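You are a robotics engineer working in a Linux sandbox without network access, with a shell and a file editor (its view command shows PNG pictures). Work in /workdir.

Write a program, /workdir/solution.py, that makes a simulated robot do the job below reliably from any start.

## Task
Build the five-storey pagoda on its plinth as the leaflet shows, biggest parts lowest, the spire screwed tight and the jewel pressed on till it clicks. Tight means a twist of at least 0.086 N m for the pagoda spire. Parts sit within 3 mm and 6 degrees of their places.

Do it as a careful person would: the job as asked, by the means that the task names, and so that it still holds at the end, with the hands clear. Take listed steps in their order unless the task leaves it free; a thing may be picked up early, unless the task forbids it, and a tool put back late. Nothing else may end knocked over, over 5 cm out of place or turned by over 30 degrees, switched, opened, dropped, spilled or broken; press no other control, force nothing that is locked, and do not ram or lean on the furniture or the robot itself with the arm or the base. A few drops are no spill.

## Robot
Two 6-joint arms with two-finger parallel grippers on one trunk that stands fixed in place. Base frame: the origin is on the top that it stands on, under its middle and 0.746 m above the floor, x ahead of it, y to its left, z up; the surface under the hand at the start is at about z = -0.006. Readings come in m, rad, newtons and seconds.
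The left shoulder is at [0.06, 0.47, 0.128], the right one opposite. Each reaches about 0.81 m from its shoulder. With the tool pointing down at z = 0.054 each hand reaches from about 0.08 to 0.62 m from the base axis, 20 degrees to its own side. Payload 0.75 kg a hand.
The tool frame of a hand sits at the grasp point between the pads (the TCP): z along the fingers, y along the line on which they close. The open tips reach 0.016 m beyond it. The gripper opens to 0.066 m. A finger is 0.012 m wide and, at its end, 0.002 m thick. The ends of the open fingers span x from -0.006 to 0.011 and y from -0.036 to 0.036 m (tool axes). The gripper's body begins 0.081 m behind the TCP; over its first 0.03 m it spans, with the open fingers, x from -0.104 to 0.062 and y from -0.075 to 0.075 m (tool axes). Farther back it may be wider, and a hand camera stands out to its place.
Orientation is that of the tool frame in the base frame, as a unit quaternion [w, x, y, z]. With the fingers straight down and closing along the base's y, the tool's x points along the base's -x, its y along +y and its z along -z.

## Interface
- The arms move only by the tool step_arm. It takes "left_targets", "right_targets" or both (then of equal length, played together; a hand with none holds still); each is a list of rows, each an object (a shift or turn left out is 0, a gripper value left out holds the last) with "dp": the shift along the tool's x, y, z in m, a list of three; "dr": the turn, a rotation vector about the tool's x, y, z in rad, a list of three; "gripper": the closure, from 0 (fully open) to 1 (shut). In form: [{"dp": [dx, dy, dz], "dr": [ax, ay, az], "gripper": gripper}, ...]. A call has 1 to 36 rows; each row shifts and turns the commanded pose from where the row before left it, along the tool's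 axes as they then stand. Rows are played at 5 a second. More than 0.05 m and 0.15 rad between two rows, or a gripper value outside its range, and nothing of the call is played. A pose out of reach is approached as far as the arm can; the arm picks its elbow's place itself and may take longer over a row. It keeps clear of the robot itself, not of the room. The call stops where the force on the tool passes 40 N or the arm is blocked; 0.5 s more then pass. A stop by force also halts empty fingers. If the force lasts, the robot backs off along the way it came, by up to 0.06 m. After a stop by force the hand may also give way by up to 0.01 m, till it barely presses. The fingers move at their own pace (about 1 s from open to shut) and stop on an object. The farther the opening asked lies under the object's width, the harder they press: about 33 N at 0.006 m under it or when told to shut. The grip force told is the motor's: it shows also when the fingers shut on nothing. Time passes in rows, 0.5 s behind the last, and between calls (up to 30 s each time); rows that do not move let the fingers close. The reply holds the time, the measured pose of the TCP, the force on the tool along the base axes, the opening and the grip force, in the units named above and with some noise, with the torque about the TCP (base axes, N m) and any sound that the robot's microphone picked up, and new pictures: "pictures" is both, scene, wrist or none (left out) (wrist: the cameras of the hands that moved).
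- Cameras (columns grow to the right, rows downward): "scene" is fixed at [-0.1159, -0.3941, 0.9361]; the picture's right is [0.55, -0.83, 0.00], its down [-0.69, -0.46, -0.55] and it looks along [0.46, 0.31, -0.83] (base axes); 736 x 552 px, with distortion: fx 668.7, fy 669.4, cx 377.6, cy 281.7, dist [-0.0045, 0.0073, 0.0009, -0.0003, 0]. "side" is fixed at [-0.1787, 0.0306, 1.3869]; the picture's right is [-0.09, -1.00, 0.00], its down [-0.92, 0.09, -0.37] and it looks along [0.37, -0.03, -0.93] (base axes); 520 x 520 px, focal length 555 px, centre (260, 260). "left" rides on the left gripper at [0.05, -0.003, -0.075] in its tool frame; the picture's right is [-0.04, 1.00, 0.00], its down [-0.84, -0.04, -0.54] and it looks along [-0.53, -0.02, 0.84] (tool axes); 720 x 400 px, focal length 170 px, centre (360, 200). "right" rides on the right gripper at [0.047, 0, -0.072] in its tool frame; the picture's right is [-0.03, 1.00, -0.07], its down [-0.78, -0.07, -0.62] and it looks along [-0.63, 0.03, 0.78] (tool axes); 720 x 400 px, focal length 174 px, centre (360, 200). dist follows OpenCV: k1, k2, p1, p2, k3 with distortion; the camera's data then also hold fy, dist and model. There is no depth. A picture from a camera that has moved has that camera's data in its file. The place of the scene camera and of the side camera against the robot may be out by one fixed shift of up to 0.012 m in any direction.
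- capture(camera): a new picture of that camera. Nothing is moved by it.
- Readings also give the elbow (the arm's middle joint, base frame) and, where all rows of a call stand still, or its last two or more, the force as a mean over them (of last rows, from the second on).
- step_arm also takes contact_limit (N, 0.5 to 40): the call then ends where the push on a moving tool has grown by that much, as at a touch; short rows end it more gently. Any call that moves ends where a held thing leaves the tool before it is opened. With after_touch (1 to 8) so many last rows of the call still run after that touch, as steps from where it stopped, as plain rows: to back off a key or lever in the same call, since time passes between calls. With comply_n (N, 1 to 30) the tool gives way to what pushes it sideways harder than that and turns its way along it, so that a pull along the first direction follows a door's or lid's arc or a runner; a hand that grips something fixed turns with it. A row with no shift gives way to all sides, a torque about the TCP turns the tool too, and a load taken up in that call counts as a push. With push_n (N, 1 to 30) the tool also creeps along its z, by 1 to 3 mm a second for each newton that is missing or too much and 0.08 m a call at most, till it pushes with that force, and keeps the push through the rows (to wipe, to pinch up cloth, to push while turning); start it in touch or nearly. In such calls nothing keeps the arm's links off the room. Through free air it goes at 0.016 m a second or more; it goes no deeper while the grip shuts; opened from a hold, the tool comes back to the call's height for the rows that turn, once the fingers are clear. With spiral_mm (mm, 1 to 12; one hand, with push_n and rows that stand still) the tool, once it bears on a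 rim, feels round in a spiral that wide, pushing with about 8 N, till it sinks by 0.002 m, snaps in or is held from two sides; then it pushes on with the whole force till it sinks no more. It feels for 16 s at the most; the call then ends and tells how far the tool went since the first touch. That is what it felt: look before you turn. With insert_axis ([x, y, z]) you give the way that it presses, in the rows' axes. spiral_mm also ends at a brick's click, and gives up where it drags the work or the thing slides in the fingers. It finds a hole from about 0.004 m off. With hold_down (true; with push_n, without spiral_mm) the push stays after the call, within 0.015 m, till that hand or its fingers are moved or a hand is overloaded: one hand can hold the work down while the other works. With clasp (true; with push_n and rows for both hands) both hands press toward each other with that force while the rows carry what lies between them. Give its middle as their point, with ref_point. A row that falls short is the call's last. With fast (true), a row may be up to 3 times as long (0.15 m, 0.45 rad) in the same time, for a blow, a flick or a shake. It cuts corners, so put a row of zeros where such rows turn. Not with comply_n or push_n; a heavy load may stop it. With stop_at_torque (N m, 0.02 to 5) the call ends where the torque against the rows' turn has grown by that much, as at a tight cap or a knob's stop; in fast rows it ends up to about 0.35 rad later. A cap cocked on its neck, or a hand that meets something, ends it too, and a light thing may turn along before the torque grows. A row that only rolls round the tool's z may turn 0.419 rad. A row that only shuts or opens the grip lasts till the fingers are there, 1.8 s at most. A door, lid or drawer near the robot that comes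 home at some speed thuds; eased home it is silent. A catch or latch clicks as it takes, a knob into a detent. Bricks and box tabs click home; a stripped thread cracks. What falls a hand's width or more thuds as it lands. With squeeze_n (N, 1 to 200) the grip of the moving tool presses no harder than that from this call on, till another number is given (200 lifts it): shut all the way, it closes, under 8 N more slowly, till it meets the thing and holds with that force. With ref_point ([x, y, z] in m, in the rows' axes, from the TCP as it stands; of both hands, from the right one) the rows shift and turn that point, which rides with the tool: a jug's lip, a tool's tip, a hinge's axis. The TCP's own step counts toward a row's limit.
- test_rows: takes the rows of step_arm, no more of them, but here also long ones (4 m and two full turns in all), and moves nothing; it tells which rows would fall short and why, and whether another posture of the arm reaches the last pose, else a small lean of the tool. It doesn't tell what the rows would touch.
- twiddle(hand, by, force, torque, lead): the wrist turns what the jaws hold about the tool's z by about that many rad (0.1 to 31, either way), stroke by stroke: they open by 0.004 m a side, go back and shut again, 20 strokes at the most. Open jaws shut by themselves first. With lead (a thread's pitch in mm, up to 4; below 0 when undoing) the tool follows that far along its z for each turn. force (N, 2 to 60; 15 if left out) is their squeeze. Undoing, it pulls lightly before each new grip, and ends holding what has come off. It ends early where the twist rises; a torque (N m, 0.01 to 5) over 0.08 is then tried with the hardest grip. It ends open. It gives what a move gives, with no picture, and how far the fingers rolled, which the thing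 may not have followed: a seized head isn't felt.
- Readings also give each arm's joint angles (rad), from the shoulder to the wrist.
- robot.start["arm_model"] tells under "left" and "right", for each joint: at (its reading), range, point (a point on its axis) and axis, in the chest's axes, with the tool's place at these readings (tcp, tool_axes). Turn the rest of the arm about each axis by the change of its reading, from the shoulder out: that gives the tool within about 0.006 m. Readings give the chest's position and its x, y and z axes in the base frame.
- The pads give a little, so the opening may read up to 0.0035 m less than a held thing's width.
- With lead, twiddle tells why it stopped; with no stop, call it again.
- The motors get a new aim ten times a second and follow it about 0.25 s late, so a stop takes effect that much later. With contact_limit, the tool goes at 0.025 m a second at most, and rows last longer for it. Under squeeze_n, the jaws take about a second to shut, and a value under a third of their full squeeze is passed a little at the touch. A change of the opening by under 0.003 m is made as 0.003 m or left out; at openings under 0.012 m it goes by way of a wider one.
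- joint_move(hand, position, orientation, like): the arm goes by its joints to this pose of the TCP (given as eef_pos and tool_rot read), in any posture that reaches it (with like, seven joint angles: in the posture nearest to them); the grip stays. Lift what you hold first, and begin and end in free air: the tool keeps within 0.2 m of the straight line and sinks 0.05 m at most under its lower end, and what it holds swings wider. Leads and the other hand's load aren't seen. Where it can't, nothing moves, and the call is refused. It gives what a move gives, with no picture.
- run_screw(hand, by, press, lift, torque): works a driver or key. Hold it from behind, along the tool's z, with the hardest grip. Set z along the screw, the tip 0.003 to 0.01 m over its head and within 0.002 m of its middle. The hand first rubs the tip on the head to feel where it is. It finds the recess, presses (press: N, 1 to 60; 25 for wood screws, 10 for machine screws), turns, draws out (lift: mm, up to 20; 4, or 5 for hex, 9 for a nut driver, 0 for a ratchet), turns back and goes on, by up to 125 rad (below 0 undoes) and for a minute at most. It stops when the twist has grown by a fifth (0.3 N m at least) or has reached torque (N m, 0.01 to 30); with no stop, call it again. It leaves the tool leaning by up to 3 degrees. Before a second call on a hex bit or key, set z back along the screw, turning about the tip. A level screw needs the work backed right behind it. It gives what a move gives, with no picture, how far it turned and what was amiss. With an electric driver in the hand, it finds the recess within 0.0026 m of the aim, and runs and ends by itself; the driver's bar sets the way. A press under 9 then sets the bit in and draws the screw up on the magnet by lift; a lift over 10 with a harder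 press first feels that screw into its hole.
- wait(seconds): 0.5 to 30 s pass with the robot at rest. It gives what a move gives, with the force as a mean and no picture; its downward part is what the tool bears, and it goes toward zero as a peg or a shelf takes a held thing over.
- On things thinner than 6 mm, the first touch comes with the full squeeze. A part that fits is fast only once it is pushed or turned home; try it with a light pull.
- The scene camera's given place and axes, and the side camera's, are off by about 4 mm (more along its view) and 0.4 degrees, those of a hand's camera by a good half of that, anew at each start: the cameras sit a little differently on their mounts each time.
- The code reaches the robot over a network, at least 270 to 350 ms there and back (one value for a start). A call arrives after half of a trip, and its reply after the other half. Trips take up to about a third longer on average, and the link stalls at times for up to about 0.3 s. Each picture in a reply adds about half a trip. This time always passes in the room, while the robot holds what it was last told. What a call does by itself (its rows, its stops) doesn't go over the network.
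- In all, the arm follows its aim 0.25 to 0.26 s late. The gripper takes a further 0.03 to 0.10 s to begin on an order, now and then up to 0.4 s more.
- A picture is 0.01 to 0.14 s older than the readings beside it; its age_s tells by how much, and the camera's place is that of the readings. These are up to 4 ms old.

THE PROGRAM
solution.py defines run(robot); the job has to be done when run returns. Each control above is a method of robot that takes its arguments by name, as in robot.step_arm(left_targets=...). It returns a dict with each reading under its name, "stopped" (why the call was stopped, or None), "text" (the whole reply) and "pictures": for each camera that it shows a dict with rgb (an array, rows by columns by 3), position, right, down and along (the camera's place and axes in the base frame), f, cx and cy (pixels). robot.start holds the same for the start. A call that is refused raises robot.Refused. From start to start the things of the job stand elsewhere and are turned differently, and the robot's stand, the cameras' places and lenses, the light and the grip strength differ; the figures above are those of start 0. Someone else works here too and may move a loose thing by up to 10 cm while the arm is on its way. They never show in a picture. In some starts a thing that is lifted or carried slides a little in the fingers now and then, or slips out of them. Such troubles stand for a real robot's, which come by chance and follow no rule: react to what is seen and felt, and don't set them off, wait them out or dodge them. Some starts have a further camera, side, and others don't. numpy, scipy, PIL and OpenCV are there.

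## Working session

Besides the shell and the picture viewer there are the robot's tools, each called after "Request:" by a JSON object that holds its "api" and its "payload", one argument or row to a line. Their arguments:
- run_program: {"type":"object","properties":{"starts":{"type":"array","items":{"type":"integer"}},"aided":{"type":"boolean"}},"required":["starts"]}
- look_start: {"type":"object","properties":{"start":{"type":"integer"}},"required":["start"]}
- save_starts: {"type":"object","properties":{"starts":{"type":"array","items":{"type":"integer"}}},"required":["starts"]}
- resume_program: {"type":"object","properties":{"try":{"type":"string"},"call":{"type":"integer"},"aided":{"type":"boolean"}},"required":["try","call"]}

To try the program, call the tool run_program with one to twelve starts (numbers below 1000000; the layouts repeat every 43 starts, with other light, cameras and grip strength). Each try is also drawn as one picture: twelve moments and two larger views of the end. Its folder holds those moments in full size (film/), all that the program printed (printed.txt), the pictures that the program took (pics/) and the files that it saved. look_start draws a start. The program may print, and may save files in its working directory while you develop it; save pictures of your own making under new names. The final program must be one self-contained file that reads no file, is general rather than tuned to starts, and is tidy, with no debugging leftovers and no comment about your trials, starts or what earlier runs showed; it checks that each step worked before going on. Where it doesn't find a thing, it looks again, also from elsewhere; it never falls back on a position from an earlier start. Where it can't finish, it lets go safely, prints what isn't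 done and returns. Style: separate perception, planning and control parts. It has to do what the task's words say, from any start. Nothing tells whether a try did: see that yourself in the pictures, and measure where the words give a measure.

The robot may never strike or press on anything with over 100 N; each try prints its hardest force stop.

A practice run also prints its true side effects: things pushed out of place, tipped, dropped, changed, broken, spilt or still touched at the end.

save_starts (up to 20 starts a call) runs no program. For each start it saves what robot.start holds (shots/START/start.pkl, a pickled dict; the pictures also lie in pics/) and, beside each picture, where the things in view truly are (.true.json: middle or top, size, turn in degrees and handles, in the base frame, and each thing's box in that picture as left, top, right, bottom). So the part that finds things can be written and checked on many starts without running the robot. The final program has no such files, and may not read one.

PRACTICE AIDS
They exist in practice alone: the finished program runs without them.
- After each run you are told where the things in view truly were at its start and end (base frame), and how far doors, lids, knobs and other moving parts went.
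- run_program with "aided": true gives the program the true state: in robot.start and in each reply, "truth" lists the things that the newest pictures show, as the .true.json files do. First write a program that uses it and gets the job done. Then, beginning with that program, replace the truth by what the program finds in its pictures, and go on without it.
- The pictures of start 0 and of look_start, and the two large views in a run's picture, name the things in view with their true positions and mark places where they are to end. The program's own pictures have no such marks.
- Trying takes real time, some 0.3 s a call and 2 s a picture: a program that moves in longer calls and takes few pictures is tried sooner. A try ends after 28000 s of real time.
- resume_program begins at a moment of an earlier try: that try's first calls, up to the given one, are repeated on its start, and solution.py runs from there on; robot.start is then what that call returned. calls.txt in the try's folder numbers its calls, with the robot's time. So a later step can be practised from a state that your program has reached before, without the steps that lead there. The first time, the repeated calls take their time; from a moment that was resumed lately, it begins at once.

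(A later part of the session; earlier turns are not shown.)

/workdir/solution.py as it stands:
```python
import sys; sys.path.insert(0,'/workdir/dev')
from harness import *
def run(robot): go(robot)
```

```bash
cd /workdir && wc -l src/*.py && ls runs | tail -15 && cat build.sh
```

```text
   110 src/00_geometry.py
   193 src/10_shapes.py
   184 src/20_vision.py
    68 src/25_arm.py
   298 src/30_estimate.py
   259 src/35_sight.py
   131 src/40_plan.py
   254 src/45_grips.py
   273 src/50_control.py
   513 src/60_job.py
  2283 total
057_start431
057_start432
057_start433
059_start417
059_start425
059_start428
059_start434
059_start435
059_start436
059_start437
059_start438
059_start439
059_start440
059_start441
059_start442
#!/bin/bash
# joins src/*.py into lib.py (dev import) ; "final" also writes solution.py
cd /workdir; python3 - "$@" <<'P'
import glob,sys
s='\n\n'.join(open(f).read() for f in sorted(glob.glob('src/*.py')))
open('dev/lib.py','w').write(s)
if 'final' in sys.argv: open('solution.py','w').write(s)
P
```

```bash
cd /workdir && ls runs/059_start438 | head -50; cat runs/059_start438/printed.txt | tail -40; cat runs/059_start438/say.txt | tail -60
```

```text
c000.ck
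c035.ck
c038.ck
c040.ck
c089.ck
c133.ck
c163.ck
c175.ck
c177.ck
c257.ck
c259.ck
c338.ck
c340.ck
c415.ck
c417.ck
c492.ck
c494.ck
c567.ck
c569.ck
c642.ck
c644.ck
c724.ck
c726.ck
c800.ck
c802.ck
calls.txt
film
film.png
pics
printed.txt
say.txt
solution.py
trace.txt
v004.pk
v006.pk
v008.pk
v010.pk
v012.pk
v014.pk
v016.pk
v018.pk
v021.pk
v023.pk
v025.pk
v027.pk
v029.pk
v031.pk
v033.pk
v035.pk
v038.pk
38  to put the biggest storey on: the biggest storey is not where it was.
175 rying to put the big roof on: the big roof slipped out of the fingers.
257 Trying to put the big roof on: the big roof was not found.
338 Trying to put the big roof on: the big roof was not found.
415 Trying to put the big roof on: the big roof was not found.
492 Trying to put the big roof on: the big roof was not found.
567 Trying to put the big roof on: the big roof was not found.
642 Trying to put the big roof on: the big roof was not found.
724 Trying to put the big roof on: the big roof was not found.
800 Trying to put the big roof on: the big roof was not found.
803  put the jewel on; press the jewel till it clicks; inspect the pagoda.
803 calls 46 min cpu 185 s 277 MB
734 look r ro4:9/0 st2:9/1 st4:9/2 st3:8/0 st1:8/1 |
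734 search st2[-0.1 -2.7 -0.1] 0/0 st3[ 0.5 -2.6 -0. ] 0/0 st4[ 1.  -2.2  0.3] 0/0 ro4[ 0.5 -2.1 -0. ] 0/0 | not ro1 ro2 ro3
736 look r pl:8/9 ro4:9/1 st2:9/1 st1:8/0 st3:9/0 |
736 search st2[-0.1 -2.7 -0.1] 0/0 st3[ 0.5 -2.6 -0.1] 0/0 ro4[ 0.5 -2.1 -0.1] 0/0 | not st4 ro1 ro2 ro3
738 look r ro4:8/0 sp:6/1 st2:9/1 st3:8/0 |
738 search st2[-0.1 -2.7 -0.2] 0/0 st3[ 0.5 -2.6 -0.1] 0/0 ro4[ 0.5 -2.1 -0.1] 0/0 | not st4 ro1 ro2 ro3
740 look r st2:9/1 st1:9/0 |
740 search st2[-0.  -2.7 -0.2] 0/0 | not st3 st4 ro1 ro2 ro3 ro4
742 look r ro4:9/0 ro2:9/0 st3:9/1 st2:7/0 |
742 search st2[-0.1 -2.7 -0.2] 0/0 st3[ 0.5 -2.6 -0.1] 0/0 ro2[-0.1 -2.4 -0. ] 0/0 ro4[ 0.5 -2.1 -0.1] 0/0 | not st4 ro1 ro3
745 look l ro0:7/1 st1:9/0 ro2:8/0 ro4:9/0 st3:10/0 st4:9/0 |  UNSEEN
745 search | not ro1
747 look l ro0:8/0 pl:8/0 st1:8/0 ro4:9/0 st3:8/0 |  UNSEEN
747 search | not ro1
749 look l st1:10/1 ro2:9/0 ro4:9/0 st3:9/0 st4:9/0 |  UNSEEN
749 search | not ro1
752 look r st2:7/0 st4:8/0 st3:8/0 |
752 search st2[-0.1 -2.7 -0.2] 0/0 st3[ 0.5 -2.6 -0.1] 0/0 st4[ 1.  -2.2  0.3] 0/0 | not ro1 ro2 ro3 ro4
754 look r ro4:9/1 sp:8/0 st4:8/0 st2:8/0 |
754 search st2[-0.1 -2.7 -0.2] 0/0 st4[ 1.  -2.2  0.3] 0/0 ro4[ 0.5 -2.1 -0.1] 0/0 | not st3 ro1 ro2 ro3
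757 look l ro0:8/0 pl:8/4 st1:9/1 ro2:9/0 ro4:9/0 st3:8/0 |
757 search st3[ 0.5 -2.6 -0. ] 0/0 ro2[-0.1 -2.4  0. ] 0/0 ro4[ 0.5 -2.1 -0. ] 0/0 | not st2 st4 ro1 ro3
759 look l ro0:8/1 pl:8/5 ro2:9/0 st2:8/0 st3:8/0 |
759 search st2[-0.1 -2.7 -0.2] 0/0 st3[ 0.5 -2.6 -0.1] 0/0 ro2[-0.1 -2.4  0. ] 0/0 | not st4 ro1 ro3 ro4
762 look r ro4:9/2 ro2:8/0 st3:9/0 st1:6/0 |
762 search st3[ 0.6 -2.6 -0.1] 0/0 ro2[-0.1 -2.4  0. ] 0/0 ro4[ 0.5 -2.1 -0. ] 0/0 | not st2 st4 ro1 ro3
765 look r sp:10/0 st2:9/0 |
765 search st2[-0.  -2.7 -0.2] 0/0 | not st3 st4 ro1 ro2 ro3 ro4
768 look l ro2:9/0 st2:9/0 st3:9/0 |
768 search st2[-0.  -2.7 -0.2] 0/0 st3[ 0.6 -2.6 -0. ] 0/0 ro2[-0.1 -2.4  0.1] 0/0 | not st4 ro1 ro3 ro4
771 look r ro4:8/0 st4:9/0 st3:8/1 |
771 search st3[ 0.5 -2.6 -0.1] 0/0 st4[ 1.  -2.2  0.3] 0/0 ro4[ 0.5 -2.1 -0. ] 0/0 | not st2 ro1 ro2 ro3
773 look r sp:9/0 |
773 search | not st2 st3 st4 ro1 ro2 ro3 ro4
775 look r sp:9/0 st4:6/0 |
775 search st4[ 1.  -2.2  0.3] 0/0 | not st2 st3 ro1 ro2 ro3 ro4
778 look l ro2:9/0 ro4:9/0 |
778 search ro2[-0.1 -2.4  0.1] 0/0 ro4[ 0.6 -2.1 -0. ] 0/0 | not st2 st3 st4 ro1 ro3
781 look r  |
781 search | not st2 st3 st4 ro1 ro2 ro3 ro4
784 look l ro3:9/0 ro2:9/0 |
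784 search ro2[-0.1 -2.4  0.1] 0/0 ro3[-0.5 -2.3 -0.1] 0/0 | not st2 st3 st4 ro1 ro4
786 look l ro3:8/0 ro0:8/3 pl:9/0 st1:9/0 |
786 search ro3[-0.5 -2.3 -0.1] 0/0 | not st2 st3 st4 ro1 ro2 ro4
788 look l ro2:9/1 |
788 search ro2[-0.1 -2.4  0.1] 0/0 | not st2 st3 st4 ro1 ro3 ro4
790 look l ro2:9/2 |
790 search ro2[-0.1 -2.4  0.1] 0/0 | not st2 st3 st4 ro1 ro3 ro4
792 look l ro3:9/1 ro2:9/0 |
792 search ro2[-0.1 -2.4  0.1] 0/0 ro3[-0.5 -2.3 -0.1] 0/0 | not st2 st3 st4 ro1 ro4
795 look l ro3:9/0 |
795 search ro3[-0.5 -2.3 -0.1] 0/0 | not st2 st3 st4 ro1 ro2 ro4
798 look l  |
798 search | not st2 st3 st4 ro1 ro2 ro3 ro4
800 look l  |
800 search | not st2 st3 st4 ro1 ro2 ro3 ro4
800 PRINT Trying to put the big roof on: the big roof was not found.
800 STEP free the hands t 2898.0
802 STEP clear the hands left t 2902.2
803 PRINT Not done: put the big roof on; put the medium storey on; put the medium roof on; put the small storey on; put the small roof on; put the smallest storey on; put the smallest roof on; put the spire on; screw the spire tight; square the storeys up; put the jewel on; press the jewel till it clicks; inspect the pagoda.
```

View /workdir/runs/059_start438/film.png

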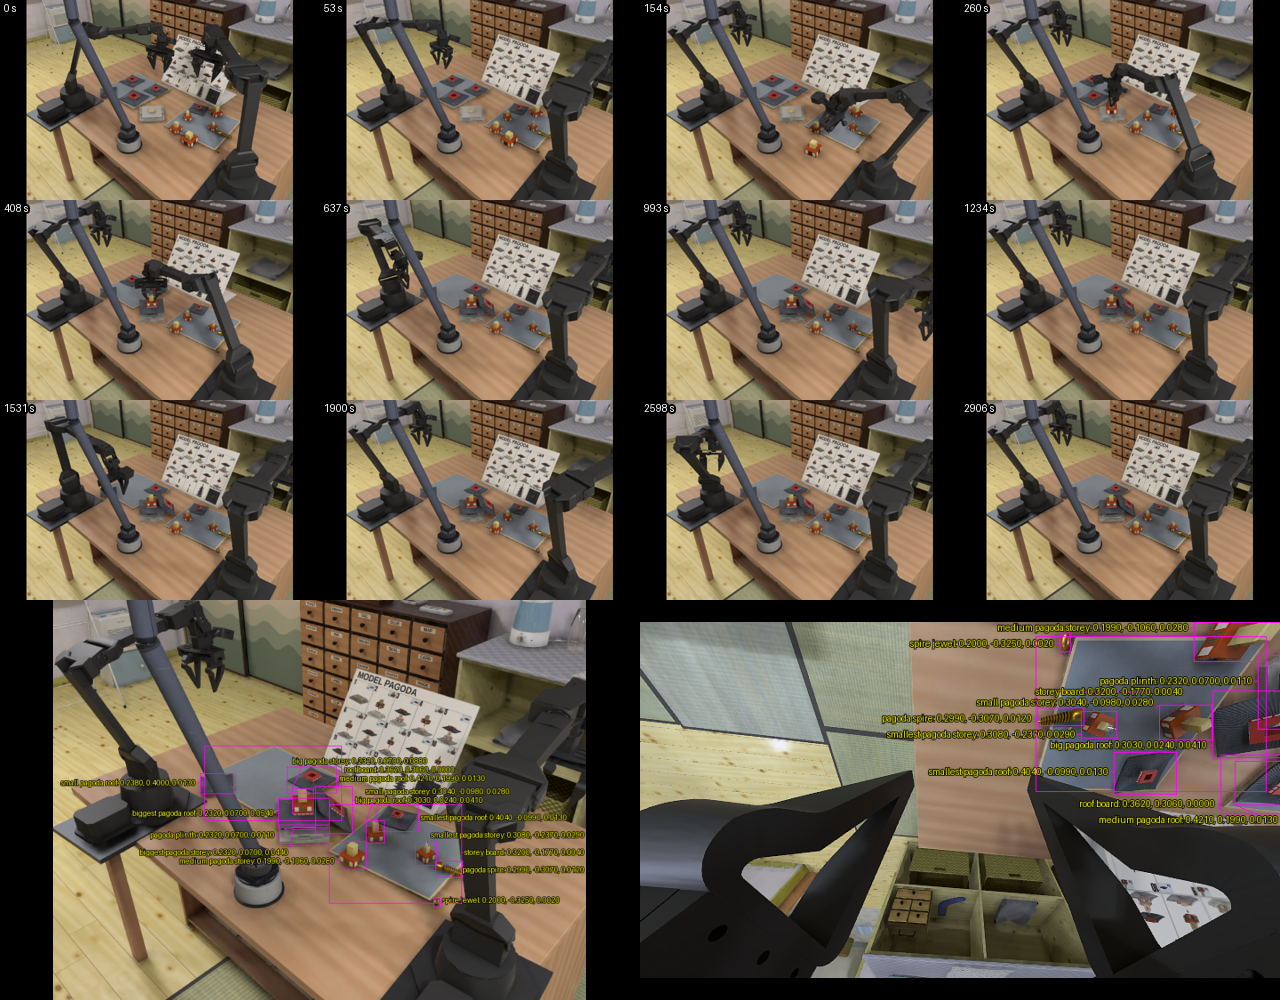

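```bash
cd /workdir && cat src/00_geometry.py src/10_shapes.py src/20_vision.py
```

```text
"""Builds the five-storey model pagoda with two arms.

Perception fits 3D models of the parts to the hand cameras' pictures and keeps one Kalman filter over
the parts' poses, their common scale and the arms' reading errors. Planning picks grips, regrips and
paths. Control drives the soft joints, and the job ties the steps together and checks each of them.
Lengths are in metres unless a name or a comment says millimetres.
"""
import functools
import itertools
from collections import Counter, namedtuple

import cv2
import numpy as np
from scipy.ndimage import binary_erosion, gaussian_filter, label, maximum_filter
from scipy.spatial import ConvexHull, cKDTree
from scipy.spatial.transform import Rotation

# ======================================================================================================
# Geometry
# ======================================================================================================

MM = 0.001
DEG = np.pi / 180
X, Y, Z = np.eye(3)
HANDS = ("left", "right")
norm = np.linalg.norm


def turn(vector):
    return cv2.Rodrigues(np.asarray(vector, float))[0]


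def turn_vector(matrix):
    return Rotation.from_matrix(matrix).as_rotvec()


def frame(rotation=None, place=(0, 0, 0)):
    pose = np.eye(4)
    pose[:3, 3] = place
    if rotation is not None:
        pose[:3, :3] = rotation
    return pose


def frame_of_axes(axes, place):
    u, _, vt = np.linalg.svd(np.transpose(axes))
    return frame(u @ vt, place)


def shift(vector):
    return frame(None, vector)


def spin(vector):
    return frame(turn(vector))


def inverse(pose):
    return frame(pose[:3, :3].T, -pose[:3, :3].T @ pose[:3, 3])


def apply(pose, points):
    return points @ pose[:3, :3].T + pose[:3, 3]


def twist(step):
    """The pose given by a shift and a rotation vector."""
    return frame(turn(step[3:]), step[:3])


def untwist(pose):
    return np.r_[pose[:3, 3], turn_vector(pose[:3, :3])]


def cross(a, b):
    return a[..., [1, 2, 0]] * b[..., [2, 0, 1]] - a[..., [2, 0, 1]] * b[..., [1, 2, 0]]


def adjoint(pose):
    """Takes a small twist from the axes of a pose to those of its parent."""
    matrix = np.zeros((6, 6))
    matrix[:3, :3] = matrix[3:, 3:] = pose[:3, :3]
    matrix[:3, 3:] = cross(pose[:3, 3], pose[:3, :3].T).T
    return matrix


def between(start, end, share):
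    step = untwist(inverse(start) @ end)
    return start @ twist(step * share)


def unit(vector):
    return vector / (norm(vector, axis=-1, keepdims=True) + 1e-12)


def heading(vector):
    return np.arctan2(vector[1], vector[0])


def angle(a, b):
    return np.arccos(np.clip(unit(a) @ unit(b), -1, 1))


def wrap(value, period=2 * np.pi):
    return (value + period / 2) % period - period / 2


def spread(shift_mm, turn_deg):
    """Covariance of a twist from its standard deviations, each one number or three."""
    return np.diag(np.r_[np.ones(3) * shift_mm * MM, np.ones(3) * turn_deg * DEG] ** 2)
# ======================================================================================================
# The kit: shapes at their nominal size, z up, origin in the middle of the foot
# ======================================================================================================

RED, WOOD, STONE, TILE, BRASS, STEEL, HOLE, PAPER, FELT, FINGER, ROBOT, ROOM = range(12)


class Shape:
    """A union of convex pieces, each given as (corners in mm, material). `plainness` tells from an edge's ends
    and material how plainly it shows in pictures, from 0 to 1."""

    def __init__(self, pieces, plainness=lambda ends, material: 1):
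        planes, edges, faces, weights, self.firsts, self.corners = [], [], [], [], [], []
        self.materials = np.array([material for _, material in pieces])
        for corners, material in pieces:
            corners = np.array(corners, float) * MM
            hull = ConvexHull(corners)
            _, first, face = np.unique(hull.equations[:, :3].round(4) + 0.0, axis=0,
                                       return_index=True, return_inverse=True)
            for i, k in np.argwhere(face[:, None] < face[hull.neighbors]):
                ends = corners[np.delete(hull.simplices[i], k)]
                if plainness(ends, material):
                    weights.append(plainness(ends, material))
                    edges.append([*ends, corners.mean(0)])
                    faces.append([len(planes) + face[i], len(planes) + face[hull.neighbors[i, k]], material])
            self.firsts.append(len(planes))
            self.corners.append(corners)
            planes.extend(hull.equations[first])
        self.planes, self.plainness = np.array(planes), np.array(weights, float)
        self.edges, self.faces = np.reshape(edges, (-1, 3, 3)), np.reshape(faces, (-1, 3)).astype(int)
        self.points = np.vstack(self.corners)
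        self.middle = (self.points.min(0) + self.points.max(0)) / 2
        self.radius = norm(self.points - self.middle, axis=1).max()

    def hit(self, origin, rays):
        """Depth and material of each ray's first hit; infinite depth where it misses."""
        slope = rays @ self.planes[:, :3].T + 1e-12
        depth = -(self.planes[:, :3] @ origin + self.planes[:, 3]) / slope
        entry = np.maximum.reduceat(np.where(slope < 0, depth, -np.inf), self.firsts, axis=1)
        leave = np.minimum.reduceat(np.where(slope > 0, depth, np.inf), self.firsts, axis=1)
        entry = np.where((entry < leave) & (entry > 0), entry, np.inf)
        return entry.min(1), self.materials[entry.argmin(1)]

    def distance(self, points):
        """Roughly how far each point lies outside; negative inside."""
        heights = points @ self.planes[:, :3].T + self.planes[:, 3]
        return np.maximum.reduceat(heights, self.firsts, axis=1).min(1)


def distance_to(shapes, points):
    return np.min([np.ones(len(points)), *(shape.distance(np.array(points)) for shape in shapes)], 0)


@functools.lru_cache(maxsize=64)
def skin(shape):
    """Points all over a shape."""
    spacing = np.clip(shape.radius / 10, 0.004, 0.02)
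    points = [np.linspace(a, b, int(norm(b - a) / spacing) + 2) for a, b, _ in shape.edges]
    lines = [np.arange(low, high, 1.5 * spacing) for low, high in zip(shape.points.min(0), shape.points.max(0))]
    grid = np.array(box(*lines))
    return np.vstack([*points, grid[np.abs(shape.distance(grid) + spacing / 2) < spacing / 2]])


def square(*levels):
    """Corners of a square solid from (width, height) levels."""
    return [(x * w / 2, y * w / 2, z) for w, z in levels for x in (-1, 1) for y in (-1, 1)]


def lathe(*levels, sides=16):
    """Corners of a round solid from (diameter, height) levels."""
    angles = np.arange(sides) * 2 * np.pi / sides
    grow = 1 / (1 + np.cos(np.pi / sides))
    return [(grow * d * np.cos(a), grow * d * np.sin(a), z) for d, z in levels for a in angles]


def box(*ranges):
    return list(itertools.product(*ranges))


class Part:
    """One piece of the kit. `seat` is the height at which the next piece sits on it, `hold` the
    (width, lowest, highest) of the stretch that the fingers take, `bulk` a plain body for clearances,
    `proud` how far over its place it rests before it is fastened, and `hole` the width of a hole through it."""

    def __init__(self, name, kind, shape, bulk, seat, hold, proud=0, hole=0):
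        self.name, self.kind, self.shape = name, kind, shape
        self.bulk = Shape([(corners, ROOM) for corners in bulk])
        self.seat, self.proud, self.hole = seat * MM, proud * MM, hole * MM
        self.hold_width, self.hold_low, self.hold_high = np.array(hold) * MM
        self.width = 2 * shape.points[:, 0].max()
        self.height = shape.points[:, 2].max()
        self.round = kind in ("spire", "jewel")


def make_plinth():
    steps = [square((120, 0), (120, 10)), square((97.4, 10), (97.4, 19))]
    peg = square((27.2, 19), (27.2, 26.1), (23.4, 28.7))
    shape = Shape([(steps[0], STONE), (steps[1], STONE), (peg, WOOD)])
    return Part("plinth", "plinth", shape, steps + [peg], 19, (27.2, 19, 26))


def make_storey(rank, size):
    width, height, peg_width = 53.5 - 5.57 * rank, 20.1 if rank else 27.8, 24.23 - 3.25 * rank
    top = height + (27.4 if rank < 4 else 17.4)
    body = square((width, 0), (width, height))
    peg = square((peg_width, height), (peg_width, top - 2.6), (peg_width - 3.8, top))
    pieces = [(body, RED), (peg, WOOD)]
    if rank == 4:
        pieces.append((lathe((4.8, top), (4.8, 50.2), sides=8), STEEL))

    def plainness(ends, _):
        return 1 if ends[:, 2].min() > 0 else 0.3  # the walls are broken up by doors and windows

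    return Part(f"{size} storey", "storey", Shape(pieces, plainness), [corners for corners, _ in pieces],
                height, (peg_width, height, top - 2.6))


def make_roof(rank, size):
    eave, collar = 59.6 - 4.625 * rank, (51.9, 46.3, 40.8, 35.3, 26.2)[rank]
    hole = 24.57 - 3.24 * rank
    balcony = square((collar, 11.3), (collar, 18.55))
    marks, sides = (-1, -0.75, -0.4, 0.4, 0.75, 1), [turn(Z * side * np.pi / 2) for side in range(4)]
    rim = np.array([(eave - 0.3, (eave - 0.3) * u, min(3.7 * abs(u) ** 3 - 0.3, 2.7)) for u in marks[1:]])
    pieces = [(balcony, RED), (np.vstack(rim @ sides), RED),
              *((square((hole, low), (hole, low + 0.1)), HOLE) for low in (-0.12, 18.5))]
    for side, span in itertools.product(sides, zip(marks, marks[1:])):
        wedge = [(r, r * u, z) for u in span for r, z in
                 ((eave, 3.7 * abs(u) ** 3), (eave, 2.9 + 3.7 * abs(u) ** 3), (collar / 2, 1), (collar / 2, 10.6))]
        pieces.append((np.array(wedge) @ side, TILE))

    def plainness(ends, material):
        on_rim = np.abs(ends[:, :2]).max(1).min() > 0.99 * eave * MM
        return 0.3 * on_rim if material == TILE else 1  # eaves are easily taken for their shadows

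    skirt = square((2 * eave, 0), (2 * eave, 4), (collar, 11))
    return Part(f"{size} roof", "roof", Shape(pieces, plainness), [skirt, balcony], 18.55, (collar, 11.65, 18.55),
                hole=hole)


def make_spire():
    pieces = [lathe((20, 0), (20, 11.3), (12.5, 15.2)), lathe((4.7, 15), (4.7, 67), (3, 68.4), sides=8)]
    for ring in range(9):
        diameter, low = 17.1 - 0.55 * ring, 19.8 + 4.535 * ring
        pieces.append(lathe((diameter, low), (diameter, low + 2.1)))
    pieces.append(lathe((10.9, 59.9), (10.9, 61.7)))
    bulk = lathe((20, 0), (20, 11), (12, 61.7), (4, 68.4), sides=8)
    return Part("spire", "spire", Shape([(piece, BRASS) for piece in pieces]), [bulk], 61.7, (16.3, 22, 34), 2.5)


def make_jewel():
    levels = (10.5, 0), (12.4, 3), (12.7, 7), (12.4, 11), (9.4, 14), (0.8, 18.3)
    shape = Shape([(lathe(*levels), BRASS)])
    return Part("jewel", "jewel", shape, [lathe(*levels, sides=8)], 18, (12.7, 3, 11), 1.3)


SPIRE_TAPER = 4.4 * DEG  # from its foot to its last ring
SIZES = ("biggest", "big", "medium", "small", "smallest")
PLINTH, SPIRE, JEWEL = make_plinth(), make_spire(), make_jewel()
STOREYS = [make_storey(*entry) for entry in enumerate(SIZES)]
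ROOFS = [make_roof(*entry) for entry in enumerate(SIZES)]
PARTS = [PLINTH, *itertools.chain(*zip(STOREYS, ROOFS)), SPIRE, JEWEL]  # in the leaflet's order


BLADE_TIP = box((-0.95, 8.86), (0, 1.66), (16.5,))
BLADE_WAIST = box((-17.8,), (4.7, 17.2), (-30,)) + box((18.1,), (4.7, 22.45), (-30,))


@functools.lru_cache(maxsize=32)
def blade_ends(gap):
    """Points on the last two centimetres of both fingers, in the axes of the tool."""
    tip, waist = (np.linspace(corners[:2], corners[2:], 4) for corners in (BLADE_TIP, BLADE_WAIST))
    points = np.linspace(tip, waist, 12)[:6].reshape(-1, 3) * MM + Y * gap / 2
    return np.vstack([points, points * [1, -1, 1]])


@functools.lru_cache(maxsize=32)
def make_fingers(gap):
    """Both fingers in the axes of the tool: the pointed blades and, roughly, the brackets behind them."""
    blade = BLADE_TIP + BLADE_WAIST
    root = BLADE_WAIST + box((-25,), (6.7, 24), (-50,)) + box((21,), (6, 29), (-44,))
    bracket = box((-25, 23), (6, 40), (-85, -43)) + box((27,), (6, 40), (-62, -49))
    return Shape([((corners + Y * gap / MM / 2) * [1, side, 1], material) for side in (-1, 1)
                  for corners, material in ((blade, FINGER), (root, ROBOT), (bracket, ROBOT))],
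                 lambda ends, material: ends[:, 2].max() > 0)


BOARD_HEIGHT = 7.6 * MM
LEAFLET = Shape([(box((0, 193), (-210, 210), (0,)) + box((186, 193), (-210, 210), (265,)), PAPER)])
MAST = Shape([(lathe((85, 0), (85, 70), sides=8), ROBOT),
              (lathe((50, 70), sides=8) + box((-140, -60), (-25, 25), (500,)), ROBOT)])
FOOT_PLATE = np.array(box((-100, 100), (-42, 42), (-20, 6)) + box((-42, 42), (-100, 100), (-20, 6)))
ARM_FOOT = Shape([(lathe((190, -6), (190, 5), sides=8), ROBOT), (box((-200, 0), (-60, 60), (0, 60)), ROBOT),
                  (lathe((155, 0), (155, 70), (100, 150), sides=8), ROBOT)])
# ======================================================================================================
# Perception: pictures, colours and the fit of a shape's outline to a picture
# ======================================================================================================

Outline = namedtuple("Outline", "points normals inside outside plainness")
Fit = namedtuple("Fit", "pose information pull quality count")


def soft(value):
    return 1 / (1 + np.exp(-np.clip(value, -20, 20)))


def warmth_of(colours):
    return np.log(colours + 8) @ np.float32([0.5, 0.5, -1])


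def likeness(colours, ground_warmth):
    """How well white-balanced colours suit each material, from 0 to 1, along a new last axis.
    Brass is told by being warmer than the ground behind it."""
    r, g, b = np.moveaxis(np.log(colours + 8), -1, 0)
    tint, warmth = np.abs(r - g) + np.abs(g - b), warmth_of(colours)
    red = soft((r - g - 0.38) * 18) * soft((r - g - np.minimum(g - b, 0.8) + 0.05) * 12)  # vivid cameras crush blue
    black = soft((4.4 - np.maximum(r, b)) * 7)
    by_material = {
        RED: red,
        WOOD: soft((warmth - 0.14) * 25) * soft((0.33 - r + g) * 16) * soft((g - 4.1) * 6),
        STONE: soft((0.16 - tint) * 35) * soft((g - 4.2) * 8),
        TILE: soft((0.04 - warmth) * 25) * soft((4.78 - g) * 5),
        BRASS: soft((warmth - ground_warmth - 0.16) * 18) * (1 - red),
        STEEL: soft((0.25 - tint) * 16),
        HOLE: soft((4.6 - r) * 4),
        PAPER: soft((0.16 - tint) * 35) * soft((g - 4.4) * 10),
        FELT: soft((-0.05 - warmth) * 30) * soft((b - 4.2) * 10),
        FINGER: black * soft((0.5 - tint) * 10),
        ROBOT: black,
        ROOM: soft((np.maximum(r, b) - 3.7) * 8),
    }
    return np.stack([by_material[material] for material in range(ROOM + 1)], -1)


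class Picture:
    """A pinhole picture. Poses handed to it are in its camera's axes and may hold a scale."""

    def __init__(self, shot, gains=1.0, table_warmth=0.5):
        self.rgb = shot["rgb"].astype(np.float32) * np.float32(gains)
        self.table_warmth = table_warmth
        self.focal = shot["f"]
        self.centre = np.array([shot["cx"], shot["cy"]]) - 0.5
        self.size = np.array(self.rgb.shape[1::-1])

    def suits(self):
        suits = likeness(self.rgb, self.table_warmth)
        suits[..., BRASS] = np.maximum(suits[..., BRASS], 0.4 * suits[..., WOOD])  # its highlights are pale
        return suits

    def suits_at(self, pixels, materials):
        columns, rows = np.moveaxis(np.clip(pixels + 0.5, 0, self.size - 1).astype(int), -1, 0)
        return self.suits[rows, columns, materials]

    def project(self, points):
        return self.centre + self.focal * points[..., :2] / np.maximum(points[..., 2:], 1e-3)

    def rays(self, pixels):
        pixels = np.atleast_2d(pixels)
        return np.c_[(pixels - self.centre) / self.focal, np.ones(len(pixels))]

    def contains(self, pixels, margin=0):
        return ((pixels > margin) & (pixels < self.size - 1 - margin)).all(-1)

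    def colours(self, pixels):
        pixels = pixels.astype(np.float32)
        return cv2.remap(self.rgb, pixels[..., 0], pixels[..., 1], cv2.INTER_LINEAR,
                         borderMode=cv2.BORDER_REPLICATE)

    def cast(self, things, pixels):
        """Depth and material that each pixel would show of the (shape, pose) things."""
        rays = self.rays(pixels)
        ways = unit(rays)
        depth, material = np.full(len(rays), np.inf), np.full(len(rays), ROOM)
        for shape, pose in things:
            middle = apply(pose, shape.middle)
            near = np.flatnonzero(middle @ middle - (ways @ middle) ** 2 < (1.15 * shape.radius) ** 2)
            if len(near):
                back = np.linalg.inv(pose)
                found, made_of = shape.hit(back[:3, 3], rays[near] @ back[:3, :3].T)
                closer = found < depth[near]
                depth[near[closer]], material[near[closer]] = found[closer], made_of[closer]
        return depth, material

    def exposure(self, shape, pose, others):
        """The share of a shape that is in the picture and not hidden by the others."""
        points = apply(pose, skin(shape))
        pixels = self.project(points)
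        return np.mean(self.contains(pixels) & (self.cast(others, pixels)[0] > points[:, 2]))

    def outline(self, shape, pose, others, spacing=2.0):
        """Points on the visible borders between the shape's materials and whatever lies behind them."""
        facing = shape.planes[:, :3] @ np.linalg.inv(pose)[:3, 3] + shape.planes[:, 3] > 0
        edges = apply(pose, shape.edges)
        chosen = np.flatnonzero((facing[shape.faces[:, 0]] != facing[shape.faces[:, 1]])
                                & (edges[:, :2, 2].min(1) > 0.008))
        first, last, inner = np.moveaxis(edges[chosen], 1, 0)
        run = self.project(last) - self.project(first)
        normals = unit(run[:, ::-1] * [1, -1])
        inward = self.project(0.99 * first + 0.01 * inner) - self.project(first)
        normals *= -np.sign((normals * inward).sum(1))[:, None]
        lengths = np.minimum(norm(run, axis=1), 40 * spacing)
        marks = np.arange(spacing / 2, lengths.sum(), spacing)
        edge = np.searchsorted(np.cumsum(lengths), marks)
        share = ((np.cumsum(lengths)[edge] - marks) / lengths[edge])[:, None]
        points = shape.edges[chosen[edge], 0] * share + shape.edges[chosen[edge], 1] * (1 - share)
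        placed = apply(pose, points)
        shown = self.contains(self.project(placed), 3)
        points, placed, edge = points[shown], placed[shown], edge[shown]
        normals, inside = normals[edge], shape.faces[chosen[edge], 2]
        probes = self.project(placed) + np.array([-0.1, 0.1, -1.8, 1.8])[:, None, None] * normals
        depth, seen = (found.reshape(4, -1) for found in self.cast([(shape, pose), *others], probes.reshape(-1, 2)))
        clear = ((seen[0] == inside) & (seen[2] == inside) & (seen[1] != inside) & (seen[3] == seen[1])
                 & (seen[1] != ROBOT) & (depth[1] > placed[:, 2] - 0.002) & (depth[0] > placed[:, 2] - 0.006))
        plainness = shape.plainness[chosen[edge]] * np.where(np.isin(inside, (WOOD, STEEL)) & (seen[1] == ROOM), 0.4, 1)
        return Outline(points[clear], normals[clear], inside[clear], seen[1, clear], plainness[clear])

    def find_edges(self, pixels, outline, reach):
        """For each outline point: how far along its normal the real edge lies, and how sure that is."""
        steps = np.arange(-np.ceil(reach) - 3, np.ceil(reach) + 3.1, 0.5)
        along = outline.normals[:, None]
        colours = self.colours(pixels[:, None] + steps[:, None] * along)
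        behind = colours[:, -3:].mean(1, keepdims=True)
        ground_warmth = np.clip(warmth_of(behind) * (1 - likeness(behind, 0)[..., RED]), 0.05, self.table_warmth)
        suits, rows = likeness(colours, ground_warmth), np.arange(len(pixels))
        inside, outside = suits[rows, :, outline.inside], suits[rows, :, outline.outside]
        k, roots = np.arange(6, len(steps) - 6), np.sqrt(colours)
        score = (np.sqrt(norm(roots[:, k + 2] - roots[:, k - 2], axis=2))
                 * (inside[:, k - 3] + inside[:, k - 5]) / 2
                 * (1 - 0.4 * (inside[:, k + 3] + inside[:, k + 5])) * (0.1 + 0.9 * outside[:, k + 4]))
        best = (score * np.exp(-0.6 * (steps[k] / reach) ** 2)).argmax(1)
        offsets, window = steps[k[best]], np.arange(-2.5, 2.6, 0.5)
        for _ in range(2):
            colours = self.colours(pixels[:, None] + (offsets[:, None] + window)[..., None] * along)
            before = colours[:, :3].mean(1)
            change = colours[:, -3:].mean(1) - before
            contrast = norm(change, axis=1) + 1e-6
            passed = np.einsum("nkc,nc->nk", colours[:, 2:-2] - before[:, None], change) / contrast[:, None] ** 2
            offsets = offsets + np.clip((0.5 - passed.clip(-0.2, 1.2).mean(1)) * 3.5, -1.5, 1.5)
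        return offsets, np.clip(score[rows, best] / 0.6, 0, 1) ** 2 * np.clip((contrast - 6) / 20, 0, 1)

    def murk(self, pixels, outline):
        """How far each outline point is black on black, as where brass mirrors the robot that stands behind it."""
        sides = self.colours(pixels[:, None] + np.array([[-1], [1.5]]) * outline.normals[:, None])
        return (outline.inside == BRASS) * likeness(sides, 0)[..., ROBOT].min(1)

    def fit(self, shape, start, doubt, others=(), scale=1.0, rounds=9):
        """Moves a shape from the pose `start`, whose covariance is `doubt`, onto its edges in the picture.
        The edges' evidence on a twist from the fitted pose comes back as a Gaussian in information form."""
        sized, stiffness = np.diag([scale, scale, scale, 1]), np.linalg.inv(doubt)
        pose, reach, result = start, None, None
        spacing = np.clip(shape.radius * self.focal / norm(apply(start, shape.middle)) / 14, 0.7, 3)
        for _ in range(rounds):
            outline = self.outline(shape, pose @ sized, others, spacing)
            if len(outline.points) < 12:
                return None
            placed = apply(pose, outline.points * scale)
            lever = np.c_[outline.normals, -(outline.normals * placed[:, :2]).sum(1) / placed[:, 2]]
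            lever = (lever * self.focal / placed[:, 2:]) @ pose[:3, :3]
            slopes = np.c_[lever, cross(outline.points * scale, lever)]
            if reach is None:
                reach = np.clip(2.5 * np.sqrt(((slopes @ doubt) * slopes).sum(1).mean()), 2, 12)
            offsets, sure = self.find_edges(self.project(placed), outline, reach)
            plainness = outline.plainness * (1 - 0.8 * self.murk(self.project(placed), outline))
            weights = plainness * sure / (1 + (offsets / (0.3 * reach)) ** 2) * spacing / (0.5 * reach) ** 2
            slopes = np.c_[slopes, np.ones(len(slopes))]  # blur widens or narrows an outline as a whole
            full, pull = slopes.T @ (slopes * weights[:, None]), slopes.T @ (weights * offsets)
            blur = full[:6, 6] / (full[6, 6] + 1 / 0.15 ** 2)
            information = full[:6, :6] - np.outer(blur, full[6, :6])
            pull = pull[:6] - blur * pull[6]
            step = np.linalg.solve(information + stiffness, pull + stiffness @ untwist(inverse(pose) @ start))
            pose, moved = pose @ twist(step), slopes[:, :6] @ step
            quality = np.average((np.abs(offsets - moved) < 1) & (sure > 0.15), weights=plainness)
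            result = Fit(pose, information, pull - information @ step, quality, len(sure) * spacing)
            if reach <= 2 and np.abs(moved).mean() < 0.15:
                break
            reach = max(2, min(reach, max(0.6 * reach, 3 * np.abs(moved).mean())))
        return result
```

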